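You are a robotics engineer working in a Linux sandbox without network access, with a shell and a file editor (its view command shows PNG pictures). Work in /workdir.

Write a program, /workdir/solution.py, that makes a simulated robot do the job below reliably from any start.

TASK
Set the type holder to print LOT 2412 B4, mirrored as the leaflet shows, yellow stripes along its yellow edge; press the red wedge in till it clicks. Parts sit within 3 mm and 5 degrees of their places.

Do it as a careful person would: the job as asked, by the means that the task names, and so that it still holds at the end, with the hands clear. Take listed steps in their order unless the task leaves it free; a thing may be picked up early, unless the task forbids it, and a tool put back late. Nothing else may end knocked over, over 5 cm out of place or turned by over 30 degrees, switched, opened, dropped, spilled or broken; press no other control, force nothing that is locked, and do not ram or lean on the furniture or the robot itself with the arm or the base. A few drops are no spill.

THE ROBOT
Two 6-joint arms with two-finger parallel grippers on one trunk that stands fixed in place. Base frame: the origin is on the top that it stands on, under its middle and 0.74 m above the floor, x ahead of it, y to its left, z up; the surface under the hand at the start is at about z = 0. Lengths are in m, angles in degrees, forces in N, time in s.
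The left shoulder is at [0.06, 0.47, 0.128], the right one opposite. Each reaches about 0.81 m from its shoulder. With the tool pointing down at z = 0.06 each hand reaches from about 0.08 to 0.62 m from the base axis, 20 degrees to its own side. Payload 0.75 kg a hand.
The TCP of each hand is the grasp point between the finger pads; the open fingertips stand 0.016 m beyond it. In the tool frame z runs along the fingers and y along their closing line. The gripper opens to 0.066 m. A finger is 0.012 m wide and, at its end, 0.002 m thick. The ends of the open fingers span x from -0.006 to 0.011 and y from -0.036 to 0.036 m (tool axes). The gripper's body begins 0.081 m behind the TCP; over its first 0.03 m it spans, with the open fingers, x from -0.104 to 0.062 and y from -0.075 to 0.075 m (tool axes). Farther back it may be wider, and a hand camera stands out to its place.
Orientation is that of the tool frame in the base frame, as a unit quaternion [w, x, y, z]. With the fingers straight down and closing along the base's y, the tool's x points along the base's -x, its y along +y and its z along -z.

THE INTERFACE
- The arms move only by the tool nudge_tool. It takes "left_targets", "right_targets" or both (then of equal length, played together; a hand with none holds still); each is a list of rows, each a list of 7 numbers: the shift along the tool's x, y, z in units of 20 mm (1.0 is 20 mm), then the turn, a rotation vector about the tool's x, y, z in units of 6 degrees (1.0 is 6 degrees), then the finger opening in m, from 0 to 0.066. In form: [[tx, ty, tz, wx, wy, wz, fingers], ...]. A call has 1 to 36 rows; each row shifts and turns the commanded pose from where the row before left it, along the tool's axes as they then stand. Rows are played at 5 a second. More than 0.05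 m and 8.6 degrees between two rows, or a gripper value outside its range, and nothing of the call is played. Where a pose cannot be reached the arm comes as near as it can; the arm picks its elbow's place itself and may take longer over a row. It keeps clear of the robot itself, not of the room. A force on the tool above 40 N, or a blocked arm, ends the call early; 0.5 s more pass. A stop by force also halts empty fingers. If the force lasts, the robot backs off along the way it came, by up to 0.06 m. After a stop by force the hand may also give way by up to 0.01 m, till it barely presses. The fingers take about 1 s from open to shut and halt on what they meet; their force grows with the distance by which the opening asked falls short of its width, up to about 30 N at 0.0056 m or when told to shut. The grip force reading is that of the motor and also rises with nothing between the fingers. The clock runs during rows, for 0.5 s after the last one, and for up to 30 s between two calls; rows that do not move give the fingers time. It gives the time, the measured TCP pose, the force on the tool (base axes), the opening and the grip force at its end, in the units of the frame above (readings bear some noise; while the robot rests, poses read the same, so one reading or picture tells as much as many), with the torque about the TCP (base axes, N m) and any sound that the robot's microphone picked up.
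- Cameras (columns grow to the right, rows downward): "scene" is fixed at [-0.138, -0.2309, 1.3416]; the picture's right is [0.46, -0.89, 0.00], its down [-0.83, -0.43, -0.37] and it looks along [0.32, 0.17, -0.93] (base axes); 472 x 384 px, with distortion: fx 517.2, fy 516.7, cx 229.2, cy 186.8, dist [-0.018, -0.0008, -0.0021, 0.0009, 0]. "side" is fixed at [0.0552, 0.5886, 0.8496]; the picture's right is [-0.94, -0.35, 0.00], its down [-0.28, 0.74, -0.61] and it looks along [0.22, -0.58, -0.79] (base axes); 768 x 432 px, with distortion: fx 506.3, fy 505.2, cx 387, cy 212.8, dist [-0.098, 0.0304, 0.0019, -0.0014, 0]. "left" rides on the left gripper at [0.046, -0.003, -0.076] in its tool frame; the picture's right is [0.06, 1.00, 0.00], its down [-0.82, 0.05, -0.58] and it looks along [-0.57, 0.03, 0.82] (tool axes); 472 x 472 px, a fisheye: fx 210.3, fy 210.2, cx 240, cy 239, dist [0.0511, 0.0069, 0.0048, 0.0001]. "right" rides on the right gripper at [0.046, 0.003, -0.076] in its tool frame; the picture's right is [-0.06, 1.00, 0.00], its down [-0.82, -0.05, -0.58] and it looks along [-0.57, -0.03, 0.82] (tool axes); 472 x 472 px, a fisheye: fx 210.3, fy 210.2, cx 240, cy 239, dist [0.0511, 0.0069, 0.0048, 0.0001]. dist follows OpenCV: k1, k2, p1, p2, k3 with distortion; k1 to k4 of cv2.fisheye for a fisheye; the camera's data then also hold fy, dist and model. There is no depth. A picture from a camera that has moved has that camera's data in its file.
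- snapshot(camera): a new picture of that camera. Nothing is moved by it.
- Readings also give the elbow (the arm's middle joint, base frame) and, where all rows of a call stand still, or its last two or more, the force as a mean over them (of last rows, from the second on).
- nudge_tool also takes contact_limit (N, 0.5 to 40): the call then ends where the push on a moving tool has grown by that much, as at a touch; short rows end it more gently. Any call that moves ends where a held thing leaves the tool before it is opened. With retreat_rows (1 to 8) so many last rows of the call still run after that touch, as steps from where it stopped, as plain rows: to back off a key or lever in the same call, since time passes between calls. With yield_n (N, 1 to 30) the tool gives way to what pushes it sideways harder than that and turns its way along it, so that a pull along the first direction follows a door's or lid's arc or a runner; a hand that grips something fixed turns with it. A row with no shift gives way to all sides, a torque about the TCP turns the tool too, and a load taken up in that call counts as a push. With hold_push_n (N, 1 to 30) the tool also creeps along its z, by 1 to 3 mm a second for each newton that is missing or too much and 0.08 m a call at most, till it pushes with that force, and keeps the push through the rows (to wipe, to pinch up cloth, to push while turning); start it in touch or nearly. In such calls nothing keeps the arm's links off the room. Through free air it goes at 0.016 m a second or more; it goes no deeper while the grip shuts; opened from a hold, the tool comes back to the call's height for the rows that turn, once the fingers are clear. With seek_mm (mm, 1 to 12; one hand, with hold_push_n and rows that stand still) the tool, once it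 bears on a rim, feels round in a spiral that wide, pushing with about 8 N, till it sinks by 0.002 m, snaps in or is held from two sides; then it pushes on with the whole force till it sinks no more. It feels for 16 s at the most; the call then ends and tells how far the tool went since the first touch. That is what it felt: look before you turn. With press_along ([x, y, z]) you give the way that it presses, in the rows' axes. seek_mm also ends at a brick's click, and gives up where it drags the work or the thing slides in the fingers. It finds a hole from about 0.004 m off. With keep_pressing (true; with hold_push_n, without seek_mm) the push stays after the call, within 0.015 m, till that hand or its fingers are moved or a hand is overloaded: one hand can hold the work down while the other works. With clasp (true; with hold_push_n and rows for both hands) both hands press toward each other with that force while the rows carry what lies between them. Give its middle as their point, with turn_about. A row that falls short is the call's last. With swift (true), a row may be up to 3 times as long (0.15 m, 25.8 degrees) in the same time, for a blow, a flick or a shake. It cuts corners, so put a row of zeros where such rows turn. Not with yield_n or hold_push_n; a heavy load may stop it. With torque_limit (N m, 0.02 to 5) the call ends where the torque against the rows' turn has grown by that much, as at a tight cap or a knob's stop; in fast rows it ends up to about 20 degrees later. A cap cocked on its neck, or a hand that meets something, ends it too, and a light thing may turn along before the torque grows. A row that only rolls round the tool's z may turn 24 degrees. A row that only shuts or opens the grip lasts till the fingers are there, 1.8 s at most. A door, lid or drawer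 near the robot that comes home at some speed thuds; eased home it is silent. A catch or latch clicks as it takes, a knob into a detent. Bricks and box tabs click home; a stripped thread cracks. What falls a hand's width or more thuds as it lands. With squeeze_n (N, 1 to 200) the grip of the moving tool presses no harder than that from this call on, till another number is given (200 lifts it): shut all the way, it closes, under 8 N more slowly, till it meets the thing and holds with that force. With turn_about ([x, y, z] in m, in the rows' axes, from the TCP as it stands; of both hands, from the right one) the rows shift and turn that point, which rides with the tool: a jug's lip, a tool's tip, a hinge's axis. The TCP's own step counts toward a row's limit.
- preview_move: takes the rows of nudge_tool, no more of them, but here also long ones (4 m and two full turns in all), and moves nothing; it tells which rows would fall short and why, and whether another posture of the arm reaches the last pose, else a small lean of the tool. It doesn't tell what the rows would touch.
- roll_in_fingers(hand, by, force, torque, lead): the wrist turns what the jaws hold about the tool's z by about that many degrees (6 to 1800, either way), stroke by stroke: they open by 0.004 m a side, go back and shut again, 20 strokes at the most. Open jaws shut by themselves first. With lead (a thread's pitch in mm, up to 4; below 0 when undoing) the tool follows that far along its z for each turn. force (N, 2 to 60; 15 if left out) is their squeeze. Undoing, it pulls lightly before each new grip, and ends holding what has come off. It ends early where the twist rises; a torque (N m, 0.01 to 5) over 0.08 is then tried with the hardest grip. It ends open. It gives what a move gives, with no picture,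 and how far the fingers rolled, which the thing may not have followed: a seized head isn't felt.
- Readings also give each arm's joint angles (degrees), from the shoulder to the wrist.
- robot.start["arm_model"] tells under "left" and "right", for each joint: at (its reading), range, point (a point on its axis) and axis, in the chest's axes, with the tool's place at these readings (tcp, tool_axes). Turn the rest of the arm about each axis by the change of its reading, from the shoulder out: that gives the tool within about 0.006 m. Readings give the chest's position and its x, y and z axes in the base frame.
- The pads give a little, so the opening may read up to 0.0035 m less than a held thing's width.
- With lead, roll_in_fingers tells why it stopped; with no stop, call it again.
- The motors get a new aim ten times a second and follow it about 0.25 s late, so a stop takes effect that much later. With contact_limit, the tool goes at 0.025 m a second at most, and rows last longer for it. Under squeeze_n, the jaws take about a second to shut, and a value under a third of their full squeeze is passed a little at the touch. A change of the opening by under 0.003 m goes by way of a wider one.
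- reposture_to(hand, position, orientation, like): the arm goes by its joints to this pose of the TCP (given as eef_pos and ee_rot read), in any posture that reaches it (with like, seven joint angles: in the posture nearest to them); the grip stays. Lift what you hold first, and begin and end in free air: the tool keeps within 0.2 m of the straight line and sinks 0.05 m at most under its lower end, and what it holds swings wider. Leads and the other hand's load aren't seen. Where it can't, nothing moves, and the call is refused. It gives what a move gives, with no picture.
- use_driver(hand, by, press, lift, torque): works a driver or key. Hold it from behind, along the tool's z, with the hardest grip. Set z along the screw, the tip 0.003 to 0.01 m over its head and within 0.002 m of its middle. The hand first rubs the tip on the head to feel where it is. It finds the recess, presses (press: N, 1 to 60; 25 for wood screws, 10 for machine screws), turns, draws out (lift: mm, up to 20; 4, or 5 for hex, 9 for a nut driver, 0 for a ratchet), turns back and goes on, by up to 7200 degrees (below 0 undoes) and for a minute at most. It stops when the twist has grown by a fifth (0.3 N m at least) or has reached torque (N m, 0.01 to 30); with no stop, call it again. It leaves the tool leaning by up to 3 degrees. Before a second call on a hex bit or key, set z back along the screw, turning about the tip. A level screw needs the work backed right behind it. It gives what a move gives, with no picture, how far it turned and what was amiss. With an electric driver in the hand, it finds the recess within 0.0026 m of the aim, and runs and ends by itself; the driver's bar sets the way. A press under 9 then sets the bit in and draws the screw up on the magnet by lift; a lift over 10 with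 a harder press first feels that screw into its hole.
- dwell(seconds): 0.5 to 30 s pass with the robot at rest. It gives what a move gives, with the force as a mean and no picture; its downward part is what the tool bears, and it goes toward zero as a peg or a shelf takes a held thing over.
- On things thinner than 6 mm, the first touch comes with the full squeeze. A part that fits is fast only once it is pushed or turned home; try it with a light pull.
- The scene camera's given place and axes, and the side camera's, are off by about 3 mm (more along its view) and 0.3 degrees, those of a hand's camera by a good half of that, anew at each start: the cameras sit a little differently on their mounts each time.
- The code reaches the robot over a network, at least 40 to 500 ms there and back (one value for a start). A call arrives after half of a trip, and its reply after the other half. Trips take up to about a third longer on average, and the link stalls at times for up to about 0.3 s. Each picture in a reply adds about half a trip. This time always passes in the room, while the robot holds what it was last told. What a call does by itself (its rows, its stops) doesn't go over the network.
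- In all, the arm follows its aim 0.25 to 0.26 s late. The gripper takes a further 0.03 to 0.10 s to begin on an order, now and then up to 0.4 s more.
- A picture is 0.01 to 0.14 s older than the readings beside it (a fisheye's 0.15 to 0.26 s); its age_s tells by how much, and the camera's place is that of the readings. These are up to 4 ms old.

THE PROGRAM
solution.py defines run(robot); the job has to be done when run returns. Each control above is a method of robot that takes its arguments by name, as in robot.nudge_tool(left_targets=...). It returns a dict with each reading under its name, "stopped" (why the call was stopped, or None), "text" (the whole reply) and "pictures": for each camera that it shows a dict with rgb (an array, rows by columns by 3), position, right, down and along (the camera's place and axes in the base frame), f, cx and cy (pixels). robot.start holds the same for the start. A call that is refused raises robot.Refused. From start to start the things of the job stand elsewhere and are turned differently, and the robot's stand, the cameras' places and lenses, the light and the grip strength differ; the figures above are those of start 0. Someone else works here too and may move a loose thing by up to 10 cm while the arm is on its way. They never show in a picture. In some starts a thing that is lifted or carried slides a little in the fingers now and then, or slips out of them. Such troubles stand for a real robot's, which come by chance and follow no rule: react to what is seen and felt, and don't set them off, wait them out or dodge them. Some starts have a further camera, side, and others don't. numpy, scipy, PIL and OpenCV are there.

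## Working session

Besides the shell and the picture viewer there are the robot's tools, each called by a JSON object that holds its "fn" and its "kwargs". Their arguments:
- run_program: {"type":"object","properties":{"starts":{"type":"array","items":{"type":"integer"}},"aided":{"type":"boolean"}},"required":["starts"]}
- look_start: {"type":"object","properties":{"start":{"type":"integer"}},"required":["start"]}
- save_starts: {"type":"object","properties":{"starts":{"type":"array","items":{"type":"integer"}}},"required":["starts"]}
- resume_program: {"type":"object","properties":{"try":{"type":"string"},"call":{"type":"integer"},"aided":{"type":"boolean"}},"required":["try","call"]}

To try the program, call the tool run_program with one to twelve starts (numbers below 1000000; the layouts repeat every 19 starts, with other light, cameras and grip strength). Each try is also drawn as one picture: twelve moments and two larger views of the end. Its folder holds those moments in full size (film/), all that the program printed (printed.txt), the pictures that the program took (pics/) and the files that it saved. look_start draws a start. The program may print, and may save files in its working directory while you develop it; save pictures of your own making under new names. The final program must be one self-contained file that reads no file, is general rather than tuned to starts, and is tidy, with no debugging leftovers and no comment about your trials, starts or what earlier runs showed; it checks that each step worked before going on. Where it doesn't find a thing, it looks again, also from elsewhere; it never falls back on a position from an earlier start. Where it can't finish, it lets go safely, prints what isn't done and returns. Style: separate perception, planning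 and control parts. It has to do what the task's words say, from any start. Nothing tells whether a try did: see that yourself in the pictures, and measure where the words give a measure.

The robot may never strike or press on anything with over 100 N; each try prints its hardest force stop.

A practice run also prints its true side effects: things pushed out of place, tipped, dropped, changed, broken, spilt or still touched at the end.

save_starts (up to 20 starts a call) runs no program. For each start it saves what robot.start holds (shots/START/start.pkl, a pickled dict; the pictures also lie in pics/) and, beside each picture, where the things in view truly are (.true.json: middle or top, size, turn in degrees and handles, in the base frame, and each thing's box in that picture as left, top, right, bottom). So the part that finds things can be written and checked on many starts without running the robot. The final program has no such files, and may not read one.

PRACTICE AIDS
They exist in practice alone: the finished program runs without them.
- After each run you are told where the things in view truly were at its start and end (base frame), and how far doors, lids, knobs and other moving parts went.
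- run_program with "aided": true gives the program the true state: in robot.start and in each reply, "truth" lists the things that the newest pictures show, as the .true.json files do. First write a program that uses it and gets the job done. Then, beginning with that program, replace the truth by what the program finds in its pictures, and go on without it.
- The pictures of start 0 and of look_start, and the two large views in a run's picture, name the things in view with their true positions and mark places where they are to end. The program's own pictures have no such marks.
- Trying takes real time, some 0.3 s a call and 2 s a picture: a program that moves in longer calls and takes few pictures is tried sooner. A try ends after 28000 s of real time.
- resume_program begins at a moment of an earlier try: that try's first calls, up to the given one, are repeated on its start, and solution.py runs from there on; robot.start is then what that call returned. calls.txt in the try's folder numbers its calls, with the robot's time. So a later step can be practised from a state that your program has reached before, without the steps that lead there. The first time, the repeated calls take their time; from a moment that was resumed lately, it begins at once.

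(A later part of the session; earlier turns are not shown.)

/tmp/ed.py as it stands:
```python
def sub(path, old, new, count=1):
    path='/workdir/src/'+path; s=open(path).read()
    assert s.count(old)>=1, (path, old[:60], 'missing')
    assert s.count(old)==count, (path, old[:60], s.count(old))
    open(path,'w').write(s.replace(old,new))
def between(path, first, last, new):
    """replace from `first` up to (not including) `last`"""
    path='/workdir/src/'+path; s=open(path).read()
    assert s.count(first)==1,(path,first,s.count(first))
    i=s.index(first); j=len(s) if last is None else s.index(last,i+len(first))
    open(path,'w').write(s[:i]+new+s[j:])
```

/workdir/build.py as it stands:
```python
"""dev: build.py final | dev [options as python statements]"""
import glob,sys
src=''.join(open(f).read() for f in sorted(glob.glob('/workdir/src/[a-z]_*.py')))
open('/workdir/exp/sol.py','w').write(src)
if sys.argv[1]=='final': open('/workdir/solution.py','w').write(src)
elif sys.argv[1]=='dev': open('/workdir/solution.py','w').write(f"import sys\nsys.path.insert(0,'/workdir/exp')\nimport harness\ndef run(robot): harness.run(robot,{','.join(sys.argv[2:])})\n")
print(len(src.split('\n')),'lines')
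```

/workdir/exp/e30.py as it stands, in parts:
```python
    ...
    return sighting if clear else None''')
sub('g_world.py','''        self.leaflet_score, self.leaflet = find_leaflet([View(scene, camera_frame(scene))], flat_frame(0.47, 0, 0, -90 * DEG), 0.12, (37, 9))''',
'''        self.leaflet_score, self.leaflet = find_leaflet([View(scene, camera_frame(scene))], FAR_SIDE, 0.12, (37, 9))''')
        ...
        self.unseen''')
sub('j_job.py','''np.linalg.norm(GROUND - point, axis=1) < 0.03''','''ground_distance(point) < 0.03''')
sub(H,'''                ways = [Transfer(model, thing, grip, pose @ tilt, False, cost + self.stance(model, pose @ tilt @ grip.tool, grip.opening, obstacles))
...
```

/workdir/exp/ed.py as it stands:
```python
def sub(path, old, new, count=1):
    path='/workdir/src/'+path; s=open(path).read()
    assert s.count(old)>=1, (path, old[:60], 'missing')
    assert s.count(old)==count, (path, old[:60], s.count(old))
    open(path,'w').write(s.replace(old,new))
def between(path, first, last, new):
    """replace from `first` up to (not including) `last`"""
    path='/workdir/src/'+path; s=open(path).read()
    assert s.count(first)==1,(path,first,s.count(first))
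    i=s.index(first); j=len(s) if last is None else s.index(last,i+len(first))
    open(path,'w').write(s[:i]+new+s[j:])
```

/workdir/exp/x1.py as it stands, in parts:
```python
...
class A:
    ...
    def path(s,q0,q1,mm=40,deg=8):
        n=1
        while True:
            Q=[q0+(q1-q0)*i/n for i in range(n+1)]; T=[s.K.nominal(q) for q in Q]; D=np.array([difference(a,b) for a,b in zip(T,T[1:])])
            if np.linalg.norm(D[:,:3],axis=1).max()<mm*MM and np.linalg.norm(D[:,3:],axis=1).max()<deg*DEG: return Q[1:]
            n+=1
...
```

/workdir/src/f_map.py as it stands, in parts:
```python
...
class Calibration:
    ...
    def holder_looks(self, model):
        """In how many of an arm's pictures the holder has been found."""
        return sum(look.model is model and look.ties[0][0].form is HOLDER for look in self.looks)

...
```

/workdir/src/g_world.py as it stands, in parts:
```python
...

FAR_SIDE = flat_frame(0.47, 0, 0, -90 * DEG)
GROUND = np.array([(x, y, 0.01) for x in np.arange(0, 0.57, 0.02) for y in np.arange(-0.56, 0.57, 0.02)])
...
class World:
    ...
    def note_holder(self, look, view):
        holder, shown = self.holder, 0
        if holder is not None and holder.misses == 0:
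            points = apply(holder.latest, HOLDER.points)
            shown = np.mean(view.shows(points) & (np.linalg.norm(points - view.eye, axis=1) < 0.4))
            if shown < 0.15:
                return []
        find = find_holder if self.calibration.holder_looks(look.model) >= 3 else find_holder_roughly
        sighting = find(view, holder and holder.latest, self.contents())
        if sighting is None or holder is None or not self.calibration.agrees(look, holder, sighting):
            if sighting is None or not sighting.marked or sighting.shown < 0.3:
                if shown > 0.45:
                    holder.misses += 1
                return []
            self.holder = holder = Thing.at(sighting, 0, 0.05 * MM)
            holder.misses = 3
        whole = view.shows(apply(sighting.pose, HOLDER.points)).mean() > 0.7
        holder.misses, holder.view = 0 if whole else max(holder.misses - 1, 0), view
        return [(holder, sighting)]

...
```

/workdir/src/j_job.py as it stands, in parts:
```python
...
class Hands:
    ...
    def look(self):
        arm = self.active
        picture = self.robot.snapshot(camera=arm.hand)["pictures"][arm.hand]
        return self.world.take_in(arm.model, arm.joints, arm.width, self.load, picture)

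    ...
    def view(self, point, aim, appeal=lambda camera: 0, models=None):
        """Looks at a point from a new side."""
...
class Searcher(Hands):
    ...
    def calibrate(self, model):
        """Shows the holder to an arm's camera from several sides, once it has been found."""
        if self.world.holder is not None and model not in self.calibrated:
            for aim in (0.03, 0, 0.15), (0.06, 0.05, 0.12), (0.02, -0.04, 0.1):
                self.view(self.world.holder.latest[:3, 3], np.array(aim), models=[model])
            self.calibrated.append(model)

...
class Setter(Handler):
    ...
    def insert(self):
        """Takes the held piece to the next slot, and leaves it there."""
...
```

```bash
cd /workdir; export OMP_NUM_THREADS=1; python3 - <<'E'
import sys; sys.path.insert(0,'/workdir/exp')
from ed import *
sub('g_world.py','holder_looks(look.model) >= 3','holder_looks(look.model) >= ROUGH_LOOKS')
sub('g_world.py','''FAR_SIDE = ''','''ROUGH_LOOKS = 4
FAR_SIDE = ''')
sub('j_job.py','''            for aim in (0.03, 0, 0.15), (0.06, 0.05, 0.12), (0.02, -0.04, 0.1):
                self.view(self.world.holder.latest[:3, 3], np.array(aim), models=[model])
''','''            for count, aim in enumerate(np.array([(0.03, 0, 0.15), (0.06, 0.05, 0.12), (0.02, -0.04, 0.1)] * 2)):
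                if count < 3 or self.world.calibration.holder_looks(model) <= ROUGH_LOOKS:
                    self.view(self.world.holder.latest[:3, 3], aim, models=[model])
''')
E
python3 build.py none; cat src/h_plan.py
```

```text
2430 lines


# ---------------------------------------------------------------- planning

DOWN = np.diag([-1.0, 1.0, -1.0])
TRAVEL = 0.085
SIDE_GAP = 4 * MM
ENTERED = RIM - 2.3 * MM
SPARES = 14 * MM, 8 * MM
TIP_HEIGHTS = {"type": 11 * MM, "space": 10 * MM, "wedge": 14 * MM}
TABLE_TOP = span((-300, -900, -100), (900, 900, 0))
HAND_BODY = [span((-108, -79, -115), (66, 79, -77)), span((-139, -39, -165), (-60, 39, -107)),
             span((-58, -58, -240), (58, 58, -111)), span((22, -24, -100), (74, 24, -66))]
FINGER = [((-1.5, 0, 12), (9, 4, 15.5)), ((-3.5, 0, 7), (10, 6.5, 12)), ((-7, 0, -2), (11, 10.5, 7)),
          ((-13, 0, -18), (13, 18, -2)), ((-21, 0, -40), (16, 28, -18)), ((-32, 0, -81), (22, 43, -40))]
FLANKS = np.vstack([np.linspace((-1, 0, 15.5), (-10.5, 0, -2), 18), np.linspace((8.5, 0, 15.5), (11.5, 0, -2), 18)]) * MM


def hand_boxes(opening):
    aside = Y * opening / 2 / MM
    sides = (1, -1, 1), (1, 1, 1)
    return HAND_BODY + [span((low + aside) * side, (high + aside) * side) for low, high in FINGER for side in sides]


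def raised(pose):
    return moved(pose, Z * max(TRAVEL - pose[2, 3], 0))


@dataclass
class Grip:
    """The tool's pose in a piece's frame, the finger opening before it shuts, and how awkward it is.

    With a `swing` the fingers come at the piece askew, and turn it square as they shut.
    """
    tool: np.ndarray
    width: float
    opening: float
    cost: float
    swing: float = 0.0

    def on(self, pose):
        return pose @ flat_frame(0, 0, 0, self.swing) @ self.tool


def grip_on(form, yaw, pitch, aside=0.0, spare=SPARES[0], swing=0.0):
    """A grip from above, closing along the form's y at yaw 0. A positive pitch leans the hand along the turned x."""
    tips = TIP_HEIGHTS[form.kind] if form.rest == "upright" else max(3.5 * MM, form.size[2] / 2 - 4 * MM)
    pad = aside + Z * (tips + 3.5 * MM * np.cos(pitch) + 5 * MM * abs(np.sin(pitch)))
    rotation = turn(Z * yaw) @ turn(Y * pitch) @ DOWN
    width, askew = (np.abs(turn(Z * angle) @ rotation[:, 1]) @ form.size + 0.4 * MM for angle in (0, swing))
    cost = abs(pitch) / (12 * DEG) + (spare < 12 * MM) + abs(swing) / (10 * DEG)
    squares = abs(swing) < np.arccos(width / np.linalg.norm(form.size[:2] + 0.4 * MM)) - 12 * DEG
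    return Grip(frame(rotation, pad - rotation @ PAD), width, askew + spare, cost if squares else np.inf, swing)


def channel_grips(form):
    """Grips across the channel, set back from the face that the piece turns to the row so as to keep off its neighbour."""
    for yaw, pitch in itertools.product((0, np.pi), np.radians([0, -12, 12, -24, 24])):
        x, _, z = apply(grip_on(form, yaw, pitch).tool, FLANKS).T
        overhang = x[z < 22 * MM].max() - form.size[0] / 2
        back = np.clip(overhang + 1 * MM, 0, form.size[0] / 4)
        grip = grip_on(form, yaw, pitch, -back * X)
        yield replace(grip, cost=grip.cost + max(overhang - back, 0) / (2 * MM) + 0.7 * (yaw == 0))


@dataclass
class Transfer:
    """One pick and place. `goal` is the piece's pose on the table, or with `slotted` its turn in the holder."""
    model: Kinematics
    thing: Thing
    grip: Grip
    goal: np.ndarray
    slotted: bool
    cost: float


def cheapest(options, cost=lambda option: option.cost):
    best = min(options, key=cost, default=None)
    return best if best is not None and cost(best) < np.inf else None


class Planner:
    """Chooses grips, places, viewpoints and routes that keep the arm clear of everything known."""

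    def __init__(self, world, permits):
        """`permits` holds for each arm's model a test of whether the robot would follow a list of joint angles."""
        self.world, self.models, self.permits, self.failures = world, list(permits), permits, []

    def obstacles(self, without=None, holder=True):
        rims = [Box(tray.pose @ frame(None, sign * axis * (tray.half - 3 * MM)), np.where(axis, 4 * MM, tray.half))
                for tray in self.world.trays for axis in (X, Y) for sign in (-1, 1)]
        pieces = [thing.box for thing in self.world.pieces if thing is not without]
        fixtures = [Box(box.pose, box.half + 4 * MM) for box in self.world.fixtures()]
        return [TABLE_TOP] + fixtures + rims + pieces + (self.world.holder_boxes() if holder else [])

    @staticmethod
    def clearance(model, joints, boxes, obstacles):
        """The least gap between the obstacles and the forearm or the boxes that ride on the tool."""
        pose = model.pose(joints)
        elbow, wrist = model.elbow(joints), apply(pose, -model.HAND * Z)
        along = unit(wrist - elbow)
        level = unit(np.cross(Z, along))
        axes = np.array([along, level, np.cross(along, level)]).T
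        forearm = Box(frame(axes, (elbow + wrist) / 2), np.array([0.15, 0.04, 0.04]))
        return gaps([box.placed(pose) for box in boxes] + [forearm], obstacles).min()

    def misgiving(self, model, *postures):
        """The cost of postures near which this arm has failed before."""
        return 4 * sum(failed is model and np.abs(postures - joints).max(1).min() < 8 * DEG for failed, joints in self.failures)

    @staticmethod
    def tucked(model, joints):
        """The arm drawn in over the table, with its first and last joints left as they are."""
        drawn_in = model.joints_for(frame(DOWN, model.shoulder * (1, 1, 0) + (0.29, 0, 0.12)))
        return np.r_[joints[0], drawn_in[1:5], joints[5]]

    def stance(self, model, pose, opening, obstacles):
        """The cost of going straight down to a tool pose; infinite where that cannot be done."""
        high = model.joints_for(raised(pose))
        low = None if high is None else model.joints_for(pose)
        if low is None or np.abs(high - low).max() > 35 * DEG:
            return np.inf
        boxes = hand_boxes(opening)
        gap = self.clearance(model, low, boxes, obstacles)
        if gap < 1 * MM:
            return np.inf
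        if pose[0, 3] < 0.3 and self.clearance(model, low, boxes, POLE + ARM_FEET) < 0.028:
            if not self.permits[model]([self.tucked(model, high), high, low + 0.06 * (low - high)]):
                return np.inf
        intrusion = max(0, -self.clearance(model, low, boxes, CORNERS)) if pose[0, 3] > 0.4 else 0
        stretch = np.linalg.norm(apply(raised(pose), -model.HAND * Z) - model.shoulder)
        tight = max(0, 6 - gap / MM) / 2 + intrusion / (4 * MM)
        return tight + max(0, stretch - 0.575) / 0.012 + 2 * (abs(low[5]) > 163 * DEG) + self.misgiving(model, low, high)

    def slot_pose(self, x, y=0.0, z=FLOOR):
        return self.world.holder.latest @ frame(None, (x, y, z))

    def slot_grips(self, form):
        """The ways of holding a piece in which an arm can set it into the next slot: (cost, model, grip, turn)."""
        obstacles, options = self.obstacles(holder=False), []
        poses = [self.slot_pose(self.world.entry(gap)) for gap in (0, SIDE_GAP)]
        for model, grip in itertools.product(self.models, channel_grips(form)):
            cost = max(self.stance(model, pose @ grip.tool, grip.opening, obstacles) for pose in poses)
            for turned in (IDENTITY, HALF_TURN)[:2 - form.directed] if cost < np.inf else ():
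                options.append((cost + grip.cost, model, replace(grip, tool=turned @ grip.tool), turned))
        return sorted(options, key=lambda option: option[0])

    def stray_grip(self, x, opening):
        """The best arm and grip with which to reach for something at this place in the channel, or None."""
        obstacles, pose = self.obstacles(holder=False), self.slot_pose(x)
        return cheapest(itertools.product(self.models, channel_grips(FORMS["type"][0])),
                        lambda way: way[1].cost + self.stance(way[0], way[1].on(pose), opening, obstacles))

    def direct(self, thing, pose, slot_grips):
        """The best way to take an upright piece from a pose straight to its slot, or None."""
        obstacles, best = self.obstacles(thing), None
        for cost, model, grip, turned in slot_grips:
            for narrowing in (0, 6 * MM) if best is None or cost < best.cost else ():
                total = cost + narrowing / (4 * MM) + self.stance(model, pose @ grip.tool, grip.opening - narrowing, obstacles)
                if total < (np.inf if best is None else best.cost):
                    best = Transfer(model, thing, replace(grip, opening=grip.opening - narrowing), turned, True, total)
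        return best

    def picks(self, thing, pose, grips):
        """Those of the grips in which an arm can pick a piece up, best first: (cost, model, grip)."""
        obstacles = self.obstacles(thing)
        options = [(grip.cost + self.stance(model, grip.on(pose), grip.opening, obstacles), model, grip)
                   for model in self.models for grip in grips if grip.cost < np.inf]
        return sorted((option for option in options if option[0] < np.inf), key=lambda option: option[0])

    def any_picks(self, thing):
        """The picks from all four sides; in a tight corner also those that come askew and take the piece by its near part."""
        form, yaws = thing.form, np.arange(4) * np.pi / 2
        square = itertools.product(yaws, np.radians([0, -12, 12, -24, 24, -34, 34, 44]), SPARES)
        picks = self.picks(thing, thing.latest, [grip_on(form, yaw, pitch, 0, spare) for yaw, pitch, spare in square])
        if not picks or picks[0][0] > 7:
            askew = itertools.product(yaws, np.radians([0, 20, 34, 44, 54]), np.radians([-45, -30, -15, 0, 15, 30, 45]))
            grips = [grip_on(form, yaw, pitch, 0.2 * form.size * turn(Z * yaw)[:, 0], 9 * MM, swing)
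                     for yaw, pitch, swing in askew]
            picks = sorted(picks + self.picks(thing, thing.latest, grips), key=lambda option: option[0])
        return picks

    def free_spots(self, thing, near):
        """Places on the bare table with room round them, the nearest to a point first."""
        spots = np.array([(x, y, 0) for x in np.arange(0.1, 0.46, 0.02) for y in np.arange(-0.4, 0.41, 0.02)])
        x, y, _ = spots.T
        spots = spots[(np.hypot(x, y) > 0.15) & (np.hypot(x - 0.06, np.abs(y) - 0.47) > 0.2)]
        discs = [Box(frame(None, spot + 0.015 * Z), np.array([0.02, 0.02, 0.005])) for spot in spots]
        room = gaps(discs, self.obstacles(thing)[1:] + [Box(tray.pose, tray.half + 0.02 * Z) for tray in self.world.trays]).min(1)
        cost = np.linalg.norm((spots - near)[:, :2], axis=1) + 4 * np.maximum(0.035 - room, 0)
        cost += 0.15 * np.array([self.world.unseen[ground_distance(spot) < 0.03].any() for spot in spots])
        cost += 0.15 * sum(np.linalg.norm((spots - place)[:, :2], axis=1) < 0.045 for place in self.world.shunned)
        chosen = []
        for index in np.argsort(cost):
            if room[index] > 0.012 and all(np.linalg.norm(spots[index] - spot) > 0.035 for spot in chosen):
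                chosen.append(spots[index])
        return chosen[:40]

    def set_down(self, thing, picks, near, sequel, tilt=IDENTITY):
        """The best way to put a piece on the table, tilted so, where the cost `sequel(pose)` of what follows is finite."""
        obstacles, best = self.obstacles(thing), None
        tilt = moved(tilt, -apply(tilt, thing.form.middle) * (1, 1, 0))
        tilt = moved(tilt, -Z * thing.form.box(tilt).corners()[:, 2].min())
        for rank, spot in enumerate(self.free_spots(thing, near) if picks else ()):
            if best is not None and (rank > 5 or best.cost < picks[0][0] + 0.3 * rank + 1):
                break
            for yaw in np.arange(12) * 30 * DEG:
                pose = flat_frame(*spot, yaw)
                way = cheapest(Transfer(model, thing, grip, pose @ tilt, False,
                                        cost + self.stance(model, pose @ tilt @ grip.tool, grip.opening, obstacles))
                               for cost, model, grip in picks[:3])
                if way is not None and (best is None or way.cost + 0.3 * rank < best.cost):
                    way.cost += 0.3 * rank + sequel(pose)
                    best = cheapest(filter(None, [best, way]))
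        return best

    def rolls(self, thing, pose):
        """The picks from which a lying piece can be tipped onto its next face, with the hand leaning to its top."""
        ways = itertools.product((0, np.pi), np.radians([45, 34]), SPARES)
        return self.picks(thing, pose, [grip_on(thing.form, yaw, pitch * np.cos(yaw), 0, spare) for yaw, pitch, spare in ways])

    def next_transfer(self, thing):
        """The next pick and place that brings a piece nearer to its slot, or None."""
        form, pose = thing.form, thing.latest
        slot_grips = self.slot_grips(FORMS[form.kind][0])
        if not slot_grips:
            return None
        middle = np.array([0.27, 0.08 * np.sign(slot_grips[0][1].shoulder[1]), 0])

        def slot_cost(spot):
            transfer = self.direct(thing, spot, slot_grips[:6])
            return np.inf if transfer is None else transfer.cost

        def roll_cost(spot):
            return min((cost for cost, _, _ in self.rolls(thing, spot)), default=np.inf)

        if form.rest == "upright":
            options, sequel = [self.direct(thing, pose, slot_grips)], slot_cost
        else:
            options, sequel = [], roll_cost
            for cost, model, grip in self.rolls(thing, pose):
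                for angle in (79, 68) if not any(options) else ():
                    near = (pose[:3, 3] + model.shoulder * (1, 1, 0) + 0.35 * unit(middle - model.shoulder * (1, 1, 0))) / 2
                    pick = cost + (79 - angle) / 5, model, grip
                    options.append(self.set_down(thing, [pick], near, lambda spot: 0, frame(turn(-Y * angle * DEG))))
        best = cheapest(filter(None, options))
        if best is None or best.cost > (4.5 if form.rest == "upright" else 9):
            relay = self.set_down(thing, self.any_picks(thing), middle, sequel)
            if relay is not None and (best is None or relay.cost + 2.5 < best.cost):
                return relay
        return best

    def viewpoint(self, models, point, aim, appeal=lambda camera: 0, boxes=hand_boxes(0.066)):
        """The model and joints that put a point at `aim` in the tool frame, from a side not yet looked from; or None."""
        obstacles, options = self.obstacles() + CORNERS, []
        for model, yaw, lean in itertools.product(models, np.arange(12) * 30 * DEG, np.radians([0, 14, 28])):
            rotation = turn(unit(np.cross(point - model.shoulder, Z)) * lean) @ turn(Z * yaw) @ DOWN
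            pose = frame(rotation, point - rotation @ aim)
            joints = model.joints_for(pose) if pose[2, 3] > TRAVEL - 0.01 else None
            if joints is not None:
                camera = pose @ model.mount
                steps = np.array([difference(view.pose, camera) for view in self.world.views] + [np.ones(6)])
                familiar = np.exp(-((steps / np.repeat([0.08, 50 * DEG], 3)) ** 2).sum(1)).sum()
                cost = 2 * familiar + lean + 0.25 * abs(joints[5]) + self.misgiving(model, joints) - appeal(camera)
                options.append((cost, model, joints))
        for _, model, joints in sorted(options, key=lambda option: option[0]):
            if self.clearance(model, joints, boxes, obstacles) > 0.02:
                return model, joints
        return None

    def search_view(self, model, wanted):
        """Joints from which most of the wanted ground (weights) shows, and the point aimed at. The joints may be None."""
        weights = np.exp(-((GROUND[:, None] - GROUND[wanted > 0]) ** 2).sum(-1) / 0.12 ** 2) @ wanted[wanted > 0]
        point = GROUND[np.argmax(weights * (wanted > 0))]

        def coverage(camera):
            x, y, z = apply(model.mount @ inverse(camera), GROUND).T - model.mount[:3, 3:]
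            return 3 * wanted[(np.abs(x) < 0.4 * z) & (np.abs(y) < 0.75 * z)].sum() / weights.max()

        choice = self.viewpoint([model], point, np.array([0.046, 0, 0.15]), coverage)
        return choice and choice[1], point

    def parking(self, model):
        return model.joints_for(frame(DOWN, model.shoulder * (1, 1, 0) + (0.27, 0, 0.17)))

    def route(self, model, start, goal, boxes):
        """Joint angles to pass through on the way to a goal, or None. A detour backs away, swings over and comes in."""
        obstacles = self.obstacles() + CORNERS
        least = min(self.clearance(model, joints, boxes, obstacles) for joints in (start, goal)) - 2 * MM

        def free(a, b):
            shares = sorted(np.linspace(0, 1, int(np.abs(b - a).max() / (4 * DEG)) + 2), key=lambda share: abs(share - 0.5))
            return all(self.clearance(model, a + (b - a) * share, boxes, obstacles) >= min(margin, least) for share in shares)

        def exits(joints):
            shifts = [turn(Z * angle) @ (reach, 0, 0.02) for angle in np.arange(6) * 60 * DEG for reach in (0.07, 0.14)]
            stops = [self.tucked(model, joints)] + [model.joints_for(moved(model.pose(joints), shift)) for shift in shifts]
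            return [joints] + [stop for stop in stops if stop is not None and abs(stop[5] - joints[5]) < 1 and free(joints, stop)]

        for margin in 12 * MM, 6 * MM:
            if free(start, goal):
                return [goal]
            ways = [np.array([start, first, last, goal]) for first, last in itertools.product(exits(start), exits(goal))]
            for way in sorted(ways, key=lambda way: np.abs(np.diff(way[:, :3], axis=0)).sum()):
                if free(way[1], way[2]):
                    return [stop for before, stop in zip(way, way[1:]) if (stop != before).any()]
        return None
```

```bash
cd /workdir; cat exp/pp.py; python3 exp/pp.py 029_start1024 218 230 262 371 388 473; sed -n '/^TYPE_SIZE/,/^HOLDER =/p' src/c_looks.py; sed -n 80,158p src/a_geom.py
```

```text
# pp.py RUN first last [step]: pictures of a run's pics folder (by snapshot ordinal) side by side
import sys,glob,cv2,numpy as np,os
run=sys.argv[1]; fs=sorted((f for f in glob.glob(f'/workdir/runs/{run}/pics/*.png') if not os.path.basename(f).startswith('000')),key=lambda f:int(os.path.basename(f).split('_')[0]))
calls=[l.split() for l in open(f'/workdir/runs/{run}/calls.txt') if 'snapshot' in l]
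T=[]
for c in sys.argv[2:]:
    i=[k for k,x in enumerate(calls) if int(x[0])>=int(c)][0]
    im=cv2.imread(fs[i])[0:380,20:460].copy(); cv2.putText(im,f'{calls[i][0]} {calls[i][1]}s',(3,20),0,.6,(0,255,0),2); T.append(im)
n=4 if len(T)>6 else 3
while len(T)%n: T.append(T[0]*0)
cv2.imwrite('/workdir/v/a.png',np.vstack([np.hstack(T[i:i+n]) for i in range(0,len(T),n)]))
TYPE_SIZE = (15.6, 27.6, 20.4)
FORMS = {
    "type": [Form("type", "upright", TYPE_SIZE, DARK)]
    + [Form("type", rest, size, DARK, ANY, grazed=0.45) for rest, size in resting_sizes(TYPE_SIZE)[1:] + [("down", TYPE_SIZE)]],
    "space": [Form("space", rest, size, ANY, ANY) for rest, size in resting_sizes((9.4, 27.2, 17.8))],
    "wedge": [Form("wedge", rest, size, RED) for rest, size in resting_sizes((15.4, 27.4, 24.4))],
}
STRIPE_Y = -11.1
FORMS["type"][0].marked(STRIPE_Y, (14.5, 4.1), YELLOW)
HOLDER = Form("holder", "upright", (205.4, 52.4, 21.8), ANY, ANY, 9 * MM)


def step_map(pose):
    """Matrix that turns a step of a frame into the step of `pose`, which rides on it."""
    matrix = np.zeros((6, 6))
    matrix[:3, :3] = matrix[3:, 3:] = pose[:3, :3].T
    matrix[:3, 3:] = -pose[:3, :3].T @ skew(pose[:3, 3])
    return matrix


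def wrap(angle):
    return (angle + np.pi) % (2 * np.pi) - np.pi


def heading(vector):
    return np.arctan2(vector[1], vector[0])


def unit(vector):
    return vector / np.maximum(np.linalg.norm(vector, axis=-1, keepdims=True), 1e-12)


def apart(a, b):
    """Level distance between two poses."""
    return math.hypot(a[0, 3] - b[0, 3], a[1, 3] - b[1, 3])


def spread(shift, angle):
    """Covariance of a step, from its deviations in mm and degrees."""
    return np.diag(np.r_[np.ones(3) * shift * MM, np.ones(3) * angle * DEG] ** 2)


@dataclass
class Box:
    pose: np.ndarray
    half: np.ndarray

    def holds(self, points, margin=0.0):
        return (np.abs(apply(inverse(self.pose), points)) <= self.half + margin).all(-1)

    def hides(self, eye, points, margin=0.0):
        """Whether the lines from the eye to the points pass through the box."""
        back = inverse(self.pose)
        start = apply(back, eye)
        way = apply(back, points) - start
        way[np.abs(way) < 1e-9] = 1e-9
        reach = np.sign(way) * (self.half + margin)
        enter, leave = ((-reach - start) / way).max(-1), ((reach - start) / way).min(-1)
        return (enter < leave) & (enter < 1) & (leave > 0)

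    def corners(self):
        return apply(self.pose, np.array(list(itertools.product((-1, 1), repeat=3))) * self.half)

    def placed(self, pose):
        return Box(pose @ self.pose, self.half)


def span(low, high):
    """The box between two corners, given in mm."""
    low, high = np.array(low) * MM, np.array(high) * MM
    return Box(frame(None, (low + high) / 2), np.abs(high - low) / 2)


def column(x, y, radius, top):
    """Boxes that together fill an upright eight-sided column, given in mm."""
    slab = span((-radius, -0.42 * radius, 0), (radius, 0.42 * radius, top))
    return [slab.placed(flat_frame(x * MM, y * MM, 0, k * np.pi / 4)) for k in range(4)]


def gaps(first, second):
    """Widest gap along any separating axis, between each box of one list and each of another."""
    a, b = np.array([box.pose for box in first])[:, None], np.array([box.pose for box in second])[None]
    own, other = np.broadcast_arrays(a[..., :3, :3].swapaxes(-1, -2), b[..., :3, :3].swapaxes(-1, -2))
    crossed = np.cross(own[..., :, None, :], other[..., None, :, :]).reshape(len(first), len(second), 9, 3)
    axes = np.concatenate([own, other, unit(crossed)], 2)
    extent = np.abs(axes @ own.swapaxes(-1, -2)) @ np.array([box.half for box in first])[:, None, :, None] \
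        + np.abs(axes @ other.swapaxes(-1, -2)) @ np.array([box.half for box in second])[None, :, :, None]
    gap = np.abs(axes @ (a - b)[..., :3, 3:]) - extent
    return np.where(extent > 1e-6, gap, -np.inf).max((2, 3))
```

View /workdir/v/a.png

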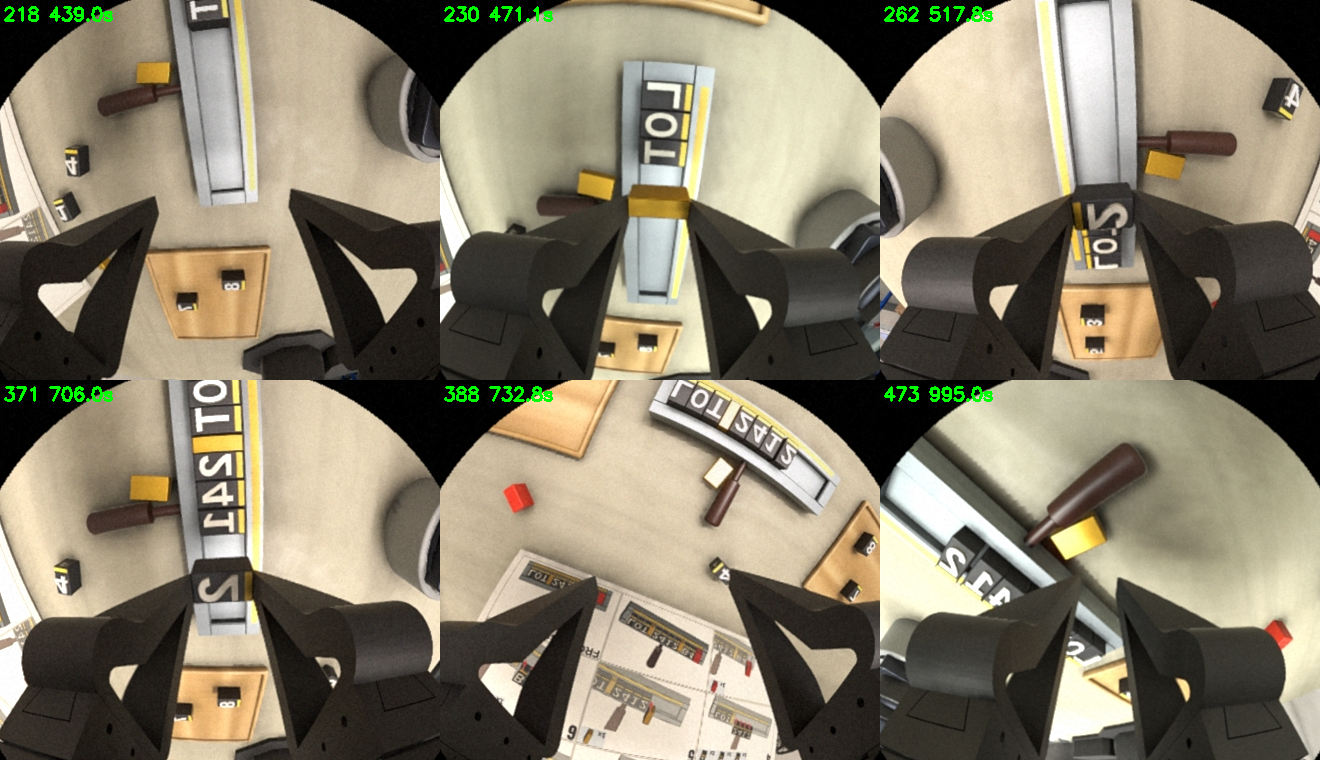

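```bash
cd /workdir; export OMP_NUM_THREADS=1; ls runs/029_start1024/ runs/029_start1024/pics | head -24; cat runs/029_start1024/pics/$(ls runs/029_start1024/pics | grep json | tail -1); echo; sed -n '215,222p' runs/029_start1024/calls.txt | cut -c1-200; cat exp/harness.py; cat exp/drop.py; cat src/i_arm.py
```

```text
runs/029_start1024/:
calls.txt
film
film.png
pics
printed.txt
solution.py

runs/029_start1024/pics:
000_left.json
000_left.png
000_right.json
000_right.png
000_scene.json
000_scene.png
000_side.json
000_side.png
004_left.json
004_left.png
007_left.json
007_left.png
010_left.json
010_left.png
013_left.json
{"position": [0.4832, 0.5283, 0.223], "right": [-0.0894, 0.9943, -0.0597], "down": [0.6756, 0.1046, 0.7298], "along": [0.7317, 0.0249, -0.6811], "f": 210.3, "cx": 240.0, "cy": 239.0, "fy": 210.2, "dist": [0.0511, 0.0069, 0.0048, 0.0001], "model": "fisheye", "age_s": 0.233}
215 433.9 s nudge_tool
216 434.0 s snapshot
217 438.9 s nudge_tool
218 439.0 s snapshot
219 446.1 s nudge_tool
220 451.5 s nudge_tool
221 453.5 s nudge_tool
222 453.6 s snapshot
import pickle,time,sys,traceback,shutil,os,copy
import numpy as np
import sol as S
from sol import MM,DEG
np.set_printoptions(precision=1,suppress=True,linewidth=220,formatter={'float':'{:.1f}'.format,'int':str})
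NAMES={'letter l':'L','letter o':'O','letter t':'T','letter b':'B','figure one':'1','figure two':'2','figure four':'4','figure three':'3','figure five':'5','figure seven':'7','figure eight':'8','brass':'space','lock':'wedge'}
def label(t):
    for k,v in NAMES.items():
        if t['name'].startswith(k+' '): return v
def tpose(t):
    T=S.flat_frame(*t['centre'][:2],t['foot_top_z'][0],t['yaw']*DEG)
    return T@S.frame(None,(0,-0.037,0)) if 'holder' in t['name'] else T
def readlog(path):
    out=[]
    with open(path,'rb') as f:
        while True:
            try: out.append(pickle.load(f))
            except Exception: return out
class Stop(BaseException): pass
class Logger:
    def __init__(s,robot,start=None,n=0,write=True):
        s.robot=robot; s.start=start or robot.start; s.Refused=robot.Refused; s.n=n; s.t=0; s.truth=[]; s.f=open('log.pkl','wb') if write else None; s.put('start',{},s.start); s.t0=time.time(); s.pics=0
    def put(s,*e):
        if s.f: pickle.dump(e,s.f); s.f.flush()
    def call(s,name,kw):
        if name=='preview_move' and isinstance(s.robot,Replay) and s.robot.log[s.robot.i+1][0]!=name: return dict(text='')
        r=getattr(s.robot,name)(**kw); s.n+=1; s.put(name,kw,r); s.t=r.get('t',s.t)
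        if name=='snapshot': s.truth=r.get('truth',[]); s.pics+=1; s.picture=r['pictures'][kw['camera']]
        elif name=='nudge_tool':
            extra=[l for l in r['text'].split('\n') if l and not l.startswith(('t:','left_','right_','chest','head')) and 'joints allow' not in l]
            if extra or r['stopped']: say('TEXT',r['stopped'],extra)
        return r
    def nudge_tool(s,**kw): return s.call('nudge_tool',kw)
    def snapshot(s,**kw): return s.call('snapshot',kw)
    def preview_move(s,**kw): return s.call('preview_move',kw)
    def dwell(s,**kw): return s.call('dwell',kw)
class Replay:
    class Refused(Exception): pass
    def __init__(s,log): s.log=log; s.start=log[0][2]; s.i=0
    def __getattr__(s,name):
        def f(**kw):
            s.i+=1
            if s.i>=len(s.log): raise Stop('log ends')
            if s.log[s.i][0]!=name or list(kw)!=list(s.log[s.i][1]): raise Stop(f'diverged at {s.i}')
            return s.log[s.i][2]
        return f
R=None; JOB=None; HOOK=None; OPT={}
OUT=sys.stdout
def say(*a): print(f'[{R.n} {R.t:.0f}s]',*a,flush=True,file=OUT)
def echo(*a):
    say('PRINT',*a)
    if OUT is not sys.stdout: print(f'[{R.n}]',*a)
    if a[0]=='Trying again:':
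        OPT['maxset']=OPT.get('maxset',99)-1
        if OPT['maxset']<=0: raise Stop('maxset')
S.print=echo
def name(t): return f"{t.label}{'' if t.form.rest=='upright' else ':'+t.form.rest}"
def where(T): return np.r_[T[:3,3]/MM,S.heading(T[:3,0])/DEG]
FORMS=[f for k in S.FORMS.values() for f in k]+[S.HOLDER]
class P(pickle.Pickler):
    def persistent_id(s,o):
        if isinstance(o,S.Form): return FORMS.index(o)
        if isinstance(o,Logger): return 'robot'
        if isinstance(o,np.ndarray) and o.size>100000 and o.ndim==3: return 'big'
class U(pickle.Unpickler):
    def persistent_load(s,i): return R if i=='robot' else None if i=='big' else FORMS[i]
def wrap(cls,method,before=None,after=None):
    if not hasattr(cls,method): return
    old=getattr(cls,method)
    def new(self,*a,**k):
        if before: before(self,*a,**k)
        r=old(self,*a,**k)
        if after: after(self,r,*a,**k)
        return r
    new.__name__=method; setattr(cls,method,new)
def listing(w): return ' '.join(f'{name(t)}({t.latest[0,3]/MM:.0f},{t.latest[1,3]/MM:.0f},{t.latest[2,3]/MM:.0f})' for t in w.pieces)
def looked(job,view,*a,**k):
    w=job.world; arm=job.active; seen=[t for t in w.pieces if t.view is view]; H=w.holder
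    msg=f"look#{R.pics} {sys._getframe(2).f_code.co_name[:6]} {arm.hand[0]} {(arm.pose[:3,3]/MM).round().astype(int)} d={view.doubt[0]/MM:.1f}/{view.doubt[1]/DEG:.2f} "+','.join(name(t) for t in seen)
    if H is not None and H.view is view: msg+=f' H{where(H.latest)}'
    elif H is not None and H.misses: msg+=' H-missed'
    if job.load:
        P_=arm.pose@job.seat; msg+=f' load{"" if job.load.visible else " UNSEEN"} seat{job.seat[:3,3]/MM} p{np.arctan2(job.seat[0,2],-job.seat[2,2])/DEG:.0f}'
        if H is not None and H.view is view: msg+=f' inH{where(S.inverse(H.latest)@P_)}'
        th=[t for t in R.truth if 'holder' in t['name']]; tp=[t for t in R.truth if label(t)==job.load.thing.label and np.linalg.norm(np.array(t['centre'])-P_[:3,3])<.05]
        if th and tp and H is not None and H.view is view:
            t=min(tp,key=lambda t:np.linalg.norm(np.array(t['centre'])-P_[:3,3]-.011*S.Z)); f=job.load.thing.form
            e=(S.apply(S.inverse(H.latest)@P_,f.middle+(.8*MM if f.kind=='type' else .2*MM)*S.Z)-S.apply(S.inverse(tpose(th[0])),t['centre']))/MM; tilt=np.arccos(P_[2,2])/DEG
            msg+=f" err{e} tilt {tilt:.0f}/{t['tilt']}"+(' SLIDE' if np.abs(e).max()>3.2 or abs(tilt-t['tilt'])>5 else '')
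    say(msg)
    if HOOK: HOOK(job,view)
    if R.pics>=OPT.get('maxpics',260): raise Stop('maxpics')
def advancing(job):
    if R.f:
        S.Job=OLD
        with open(f'ck{R.n}.pkl','wb') as f: P(f).dump(job)
    say('== advance',len(job.world.row),np.array(job.world.row)/MM-S.SLOTS[:len(job.world.row)]/MM,f'real {time.time()-R.t0:.0f}s cpu {time.process_time():.0f}s')
    if len(job.world.row)>=OPT.get('upto',99): raise Stop('upto')
def picking(job,t):
    z=t.grip.tool[:3,2]; say(f"pick {name(t.thing)} {where(t.thing.latest)} {job.arms[t.model].hand} lean {np.arccos(-z[2])/DEG:.0f} swing {t.grip.swing/DEG:.0f} open {t.grip.opening/MM:.0f} cost {t.cost:.1f}",'-> slot' if t.slotted else f'-> {where(t.goal)} tilt {np.arccos(t.goal[2,2])/DEG:.0f}')
def glided(job,r,pose,*a,**k):
    if OPT.get('glides',True):
        arm=job.active; say('   glide',sys._getframe(2).f_code.co_name,f'z={pose[2,3]/MM:.1f} err(tool)',S.difference(pose,arm.pose)/np.repeat([MM,DEG],3),'F',arm.force,f'w {arm.width/MM:.1f}')
wrap(S.Job,'look',None,looked); wrap(S.Job,'advance',advancing); wrap(S.Job,'pick',picking); wrap(S.Job,'glide',None,glided)
wrap(S.Job,'survey',None,lambda job,r:say('surveyed',listing(job.world),'missing',job.world.missing(),'trays',[np.r_[where(t.pose)[[0,1,3]],2*t.half[:2]/MM] for t in job.world.trays],'leaflet',where(job.world.leaflet),job.world.leaflet_score,[m.errors/np.r_[[DEG]*6,[MM]*3,[DEG]*3,[MM]*3,[DEG]*3] for m in job.arms]))
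wrap(S.World,'forget',lambda w,t:say('forget',name(t),where(t.latest)))
wrap(S.World,'read_row',None,lambda w,r,v:say('   row',''.join('?' if x is None else '+' if x else 'X' for x in r),(np.array(w.row)-S.SLOTS[:len(w.row)])/MM) if r else None)
wrap(S.Arm,'set_fingers',None,lambda a,r,*k:say(f'   fingers {k[0]/MM:.0f} -> {a.width/MM:.1f}'))
wrap(S.Arm,'bear',None,lambda a,r,*k:say('   bear',k[0],'F',a.force,a.pose[:3,3]/MM))
wrap(S.World,'stray',None,lambda w,r,v:r and say('   stray',np.array(r)/MM))
wrap(S.Job,'take_out',lambda j,*a:say('take_out',np.array(a)/MM),lambda j,r,*a:say('took',r))
OLD=S.Job
def upgrade(job):
    job.surveyed=True
    if not hasattr(job,'sounds'):
        job.sounds=[]; job.astray=[]; job.__dict__.pop('locked',None)
        for a in job.arms.values(): a.sounds=job.sounds; a.stopped=None
        job.planner.permits={m:a.permits for m,a in job.arms.items()}
wrap(S.Arm,'permits',None,lambda a,r,st:say('   permits',r,a.model.pose(st[-1])[:3,3]/MM) if OPT.get('permits') else None)
S.Arm.new=S.Arm.permits
def run(robot,resume=None,write=True,patch=None,**opt):
    global R,JOB,OUT
    if write: OUT=open('trace.txt','w')
    OPT.update(opt)
    if write: shutil.copy(S.__file__,'sol.py')
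    if patch: exec(open(patch).read(),globals())
    if resume:
        R=Logger(robot,n=resume[1],write=write); JOB=U(open(f'/workdir/runs/{resume[0]}/ck{resume[1]}.pkl','rb')).load(); upgrade(JOB); S.Job=lambda r:JOB
    else:
        R=Logger(robot,write=write)
        def make(r):
            global JOB
            JOB=OLD(r); return JOB
        S.Job=make
    try: S.run(R)
    except Stop as e: echo('STOP',e)
    except Exception: traceback.print_exc(file=sys.stdout)
    echo(f'end real {time.time()-R.t0:.0f}s cpu {time.process_time():.0f}s pics {R.pics}')
# dev patch: lets pieces fall near their slots, once each
DROPS=dict.fromkeys(OPT.get('drops',(1,2,3)),True); RNG=None
_las=S.Job.look_at_slot
def las(job,*a,**k):
    global RNG
    n=len(job.world.row); arm=job.active
    if RNG is None: RNG=np.random.default_rng(int(abs(R.start['right_eef_pos'][0])*1e4)+OPT.get('seed',0))
    if DROPS.pop(n,False):
        d=np.array([RNG.uniform(-45,15),RNG.normal(0,OPT.get('dy',14)),0])*MM; lab=job.load.thing.label
        try: job.glide(S.moved(arm.pose,job.world.holder.latest[:3,:3]@d-S.Z*RNG.uniform(0,.02)),.01)
        except S.Setback: pass
        say('DROP',lab,d[:2]/MM); arm.set_fingers(.034); arm.set_fingers(0); r=R.dwell(seconds=.5)
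        hs=[h for h in r['truth'] if 'holder' in h['name']]
        if hs:
            say('FELL',[(label(t),(S.apply(S.inverse(tpose(hs[0])),t['centre'])*1e3).round().astype(int).tolist(),t['tilt']) for t in r['truth'] if label(t)==lab and np.linalg.norm(np.array(t['centre'])-arm.pose[:3,3])<.15])
        job.follow([(arm.joints,.01)])
    return _las(job,*a,**k)
S.Job.look_at_slot=las


# ---------------------------------------------------------------- control: one arm

class Arm:
    """Drives one arm in joint space and makes up for the way its soft joints trail their command."""

    LAG = np.array([0.13, 1.0, 0.4, 0.11, 0.2, 0.14]) * DEG
    STIFFNESS = np.array([150.0, 265.0, 250.0, 100.0, 100.0, 30.0])

    def __init__(self, robot, hand, sounds):
        self.robot, self.hand, self.sounds = robot, hand, sounds
        self.model = Kinematics(robot.start, hand)
        self.bias, self.way, self.opening = np.zeros(6), np.zeros(6), 0.066
        self.read(robot.start)
        self.command = self.joints.copy()

    def read(self, reply):
        w, x, y, z = reply[self.hand + "_ee_rot"]
        pose = frame(Rotation.from_quat([x, y, z, w]).as_matrix(), reply[self.hand + "_eef_pos"])
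        coarse = np.radians(reply[self.hand + "_joint angles"])[[0, 1, 3, 4, 5, 6]]
        fine = self.model.nominal_joints(pose, coarse)
        self.joints = coarse if fine is None else fine
        self.width = reply[self.hand + "_width"]
        self.force = np.array(reply[self.hand + "_ft_force"])
        self.sounds += re.findall("snap|pop", str(reply.get("heard")))
        self.stopped = reply.get("stopped") or "out of reach" * ("out of reach" in reply.get("text", ""))

    @property
    def pose(self):
        return self.model.pose(self.joints)

    def rows(self, commands):
        """The argument that takes the command through these joint angles."""
        poses = [self.model.nominal(joints) for joints in [self.command] + commands]
        steps = [difference(a, b) for a, b in zip(poses, poses[1:])]
        return {self.hand + "_targets": [(step / np.repeat([0.02, 6 * DEG], 3)).tolist() + [self.opening] for step in steps]}

    def play(self, commands):
        """Sends commanded joint angles. Returns whether all of them were played."""
        for first in range(0, len(commands), 36):
            part = commands[first:first + 36]
            self.read(self.robot.nudge_tool(**self.rows(part)))
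            self.command = part[-1]
            if self.stopped:
                self.command, self.way = self.joints + self.bias, np.zeros(6)
                return False
        return True

    def permits(self, stops):
        """Whether the robot, which keeps its own distance from itself, would reach the last two of these joint angles."""
        commands = [self.command]
        for stop in np.array(stops) + self.bias:
            count = min(int(np.abs(stop - commands[-1]).max() / (14 * DEG)) + 1, 36 // len(stops))
            commands += list(np.linspace(commands[-1], stop, count + 1)[1:])
        try:
            text = self.robot.preview_move(**self.rows(commands[1:]))["text"]
        except self.robot.Refused:
            return True
        short = re.search(r"fall short: row ([\d, ]+)", text)
        return short is None or max(map(int, re.findall(r"\d+", short.group(1)))) < len(commands) - 1 - count

    def between(self, start, end, stride):
        """Commands on the joint-space line from start to end, at most `stride` apart."""
        count = 1
        while True:
            commands = [start + (end - start) * (i / count) for i in range(count + 1)]
            poses = [self.model.nominal(joints) for joints in commands]
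            steps = np.array([difference(a, b) for a, b in zip(poses, poses[1:])])
            excess = max(np.linalg.norm(steps[:, :3], axis=1).max() / stride,
                         np.linalg.norm(steps[:, 3:], axis=1).max() / (8.3 * DEG))
            if excess <= 1:
                return commands[1:]
            count = max(count + 1, int(count * excess))

    def settle(self):
        """Puts half of the standing offset down to the command having drifted from its reckoning."""
        self.command, self.bias = self.command - self.bias / 2, self.bias / 2

    def follow(self, route, free=True):
        """Moves through (joints, stride) legs. In free air, the end shows the standing offset of each joint."""
        commands, command, joints = [], self.command, self.joints
        for goal, stride in route:
            way = np.where(np.abs(goal - joints) > 0.06 * DEG, np.sign(goal - joints), 0)
            taken_up = command + np.abs(way) * (way - self.way) * self.LAG
            end = np.where(way != 0, goal + self.bias + way * self.LAG, command)
            if np.abs(taken_up - command).max() > 0.1 * DEG:
                commands += self.between(command, taken_up, 0.045)
            commands += self.between(taken_up, end, stride)
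            command, joints, self.way = end, goal, np.where(way != 0, way, self.way)
        if not self.play(commands + [command]):
            return False
        if free:
            self.bias = np.where(way != 0, command - self.joints - way * self.LAG, self.bias)
        return True

    def bear(self, force):
        """Changes the force that the tool puts on what it touches, without steering it aside."""
        change = self.model.jacobian(self.joints)[:3].T @ force / self.STIFFNESS
        end = self.command + change
        return self.play(self.between(self.command, end, 0.004) + [end])

    def set_fingers(self, opening):
        self.opening = float(opening)
        return self.play([self.command])
```

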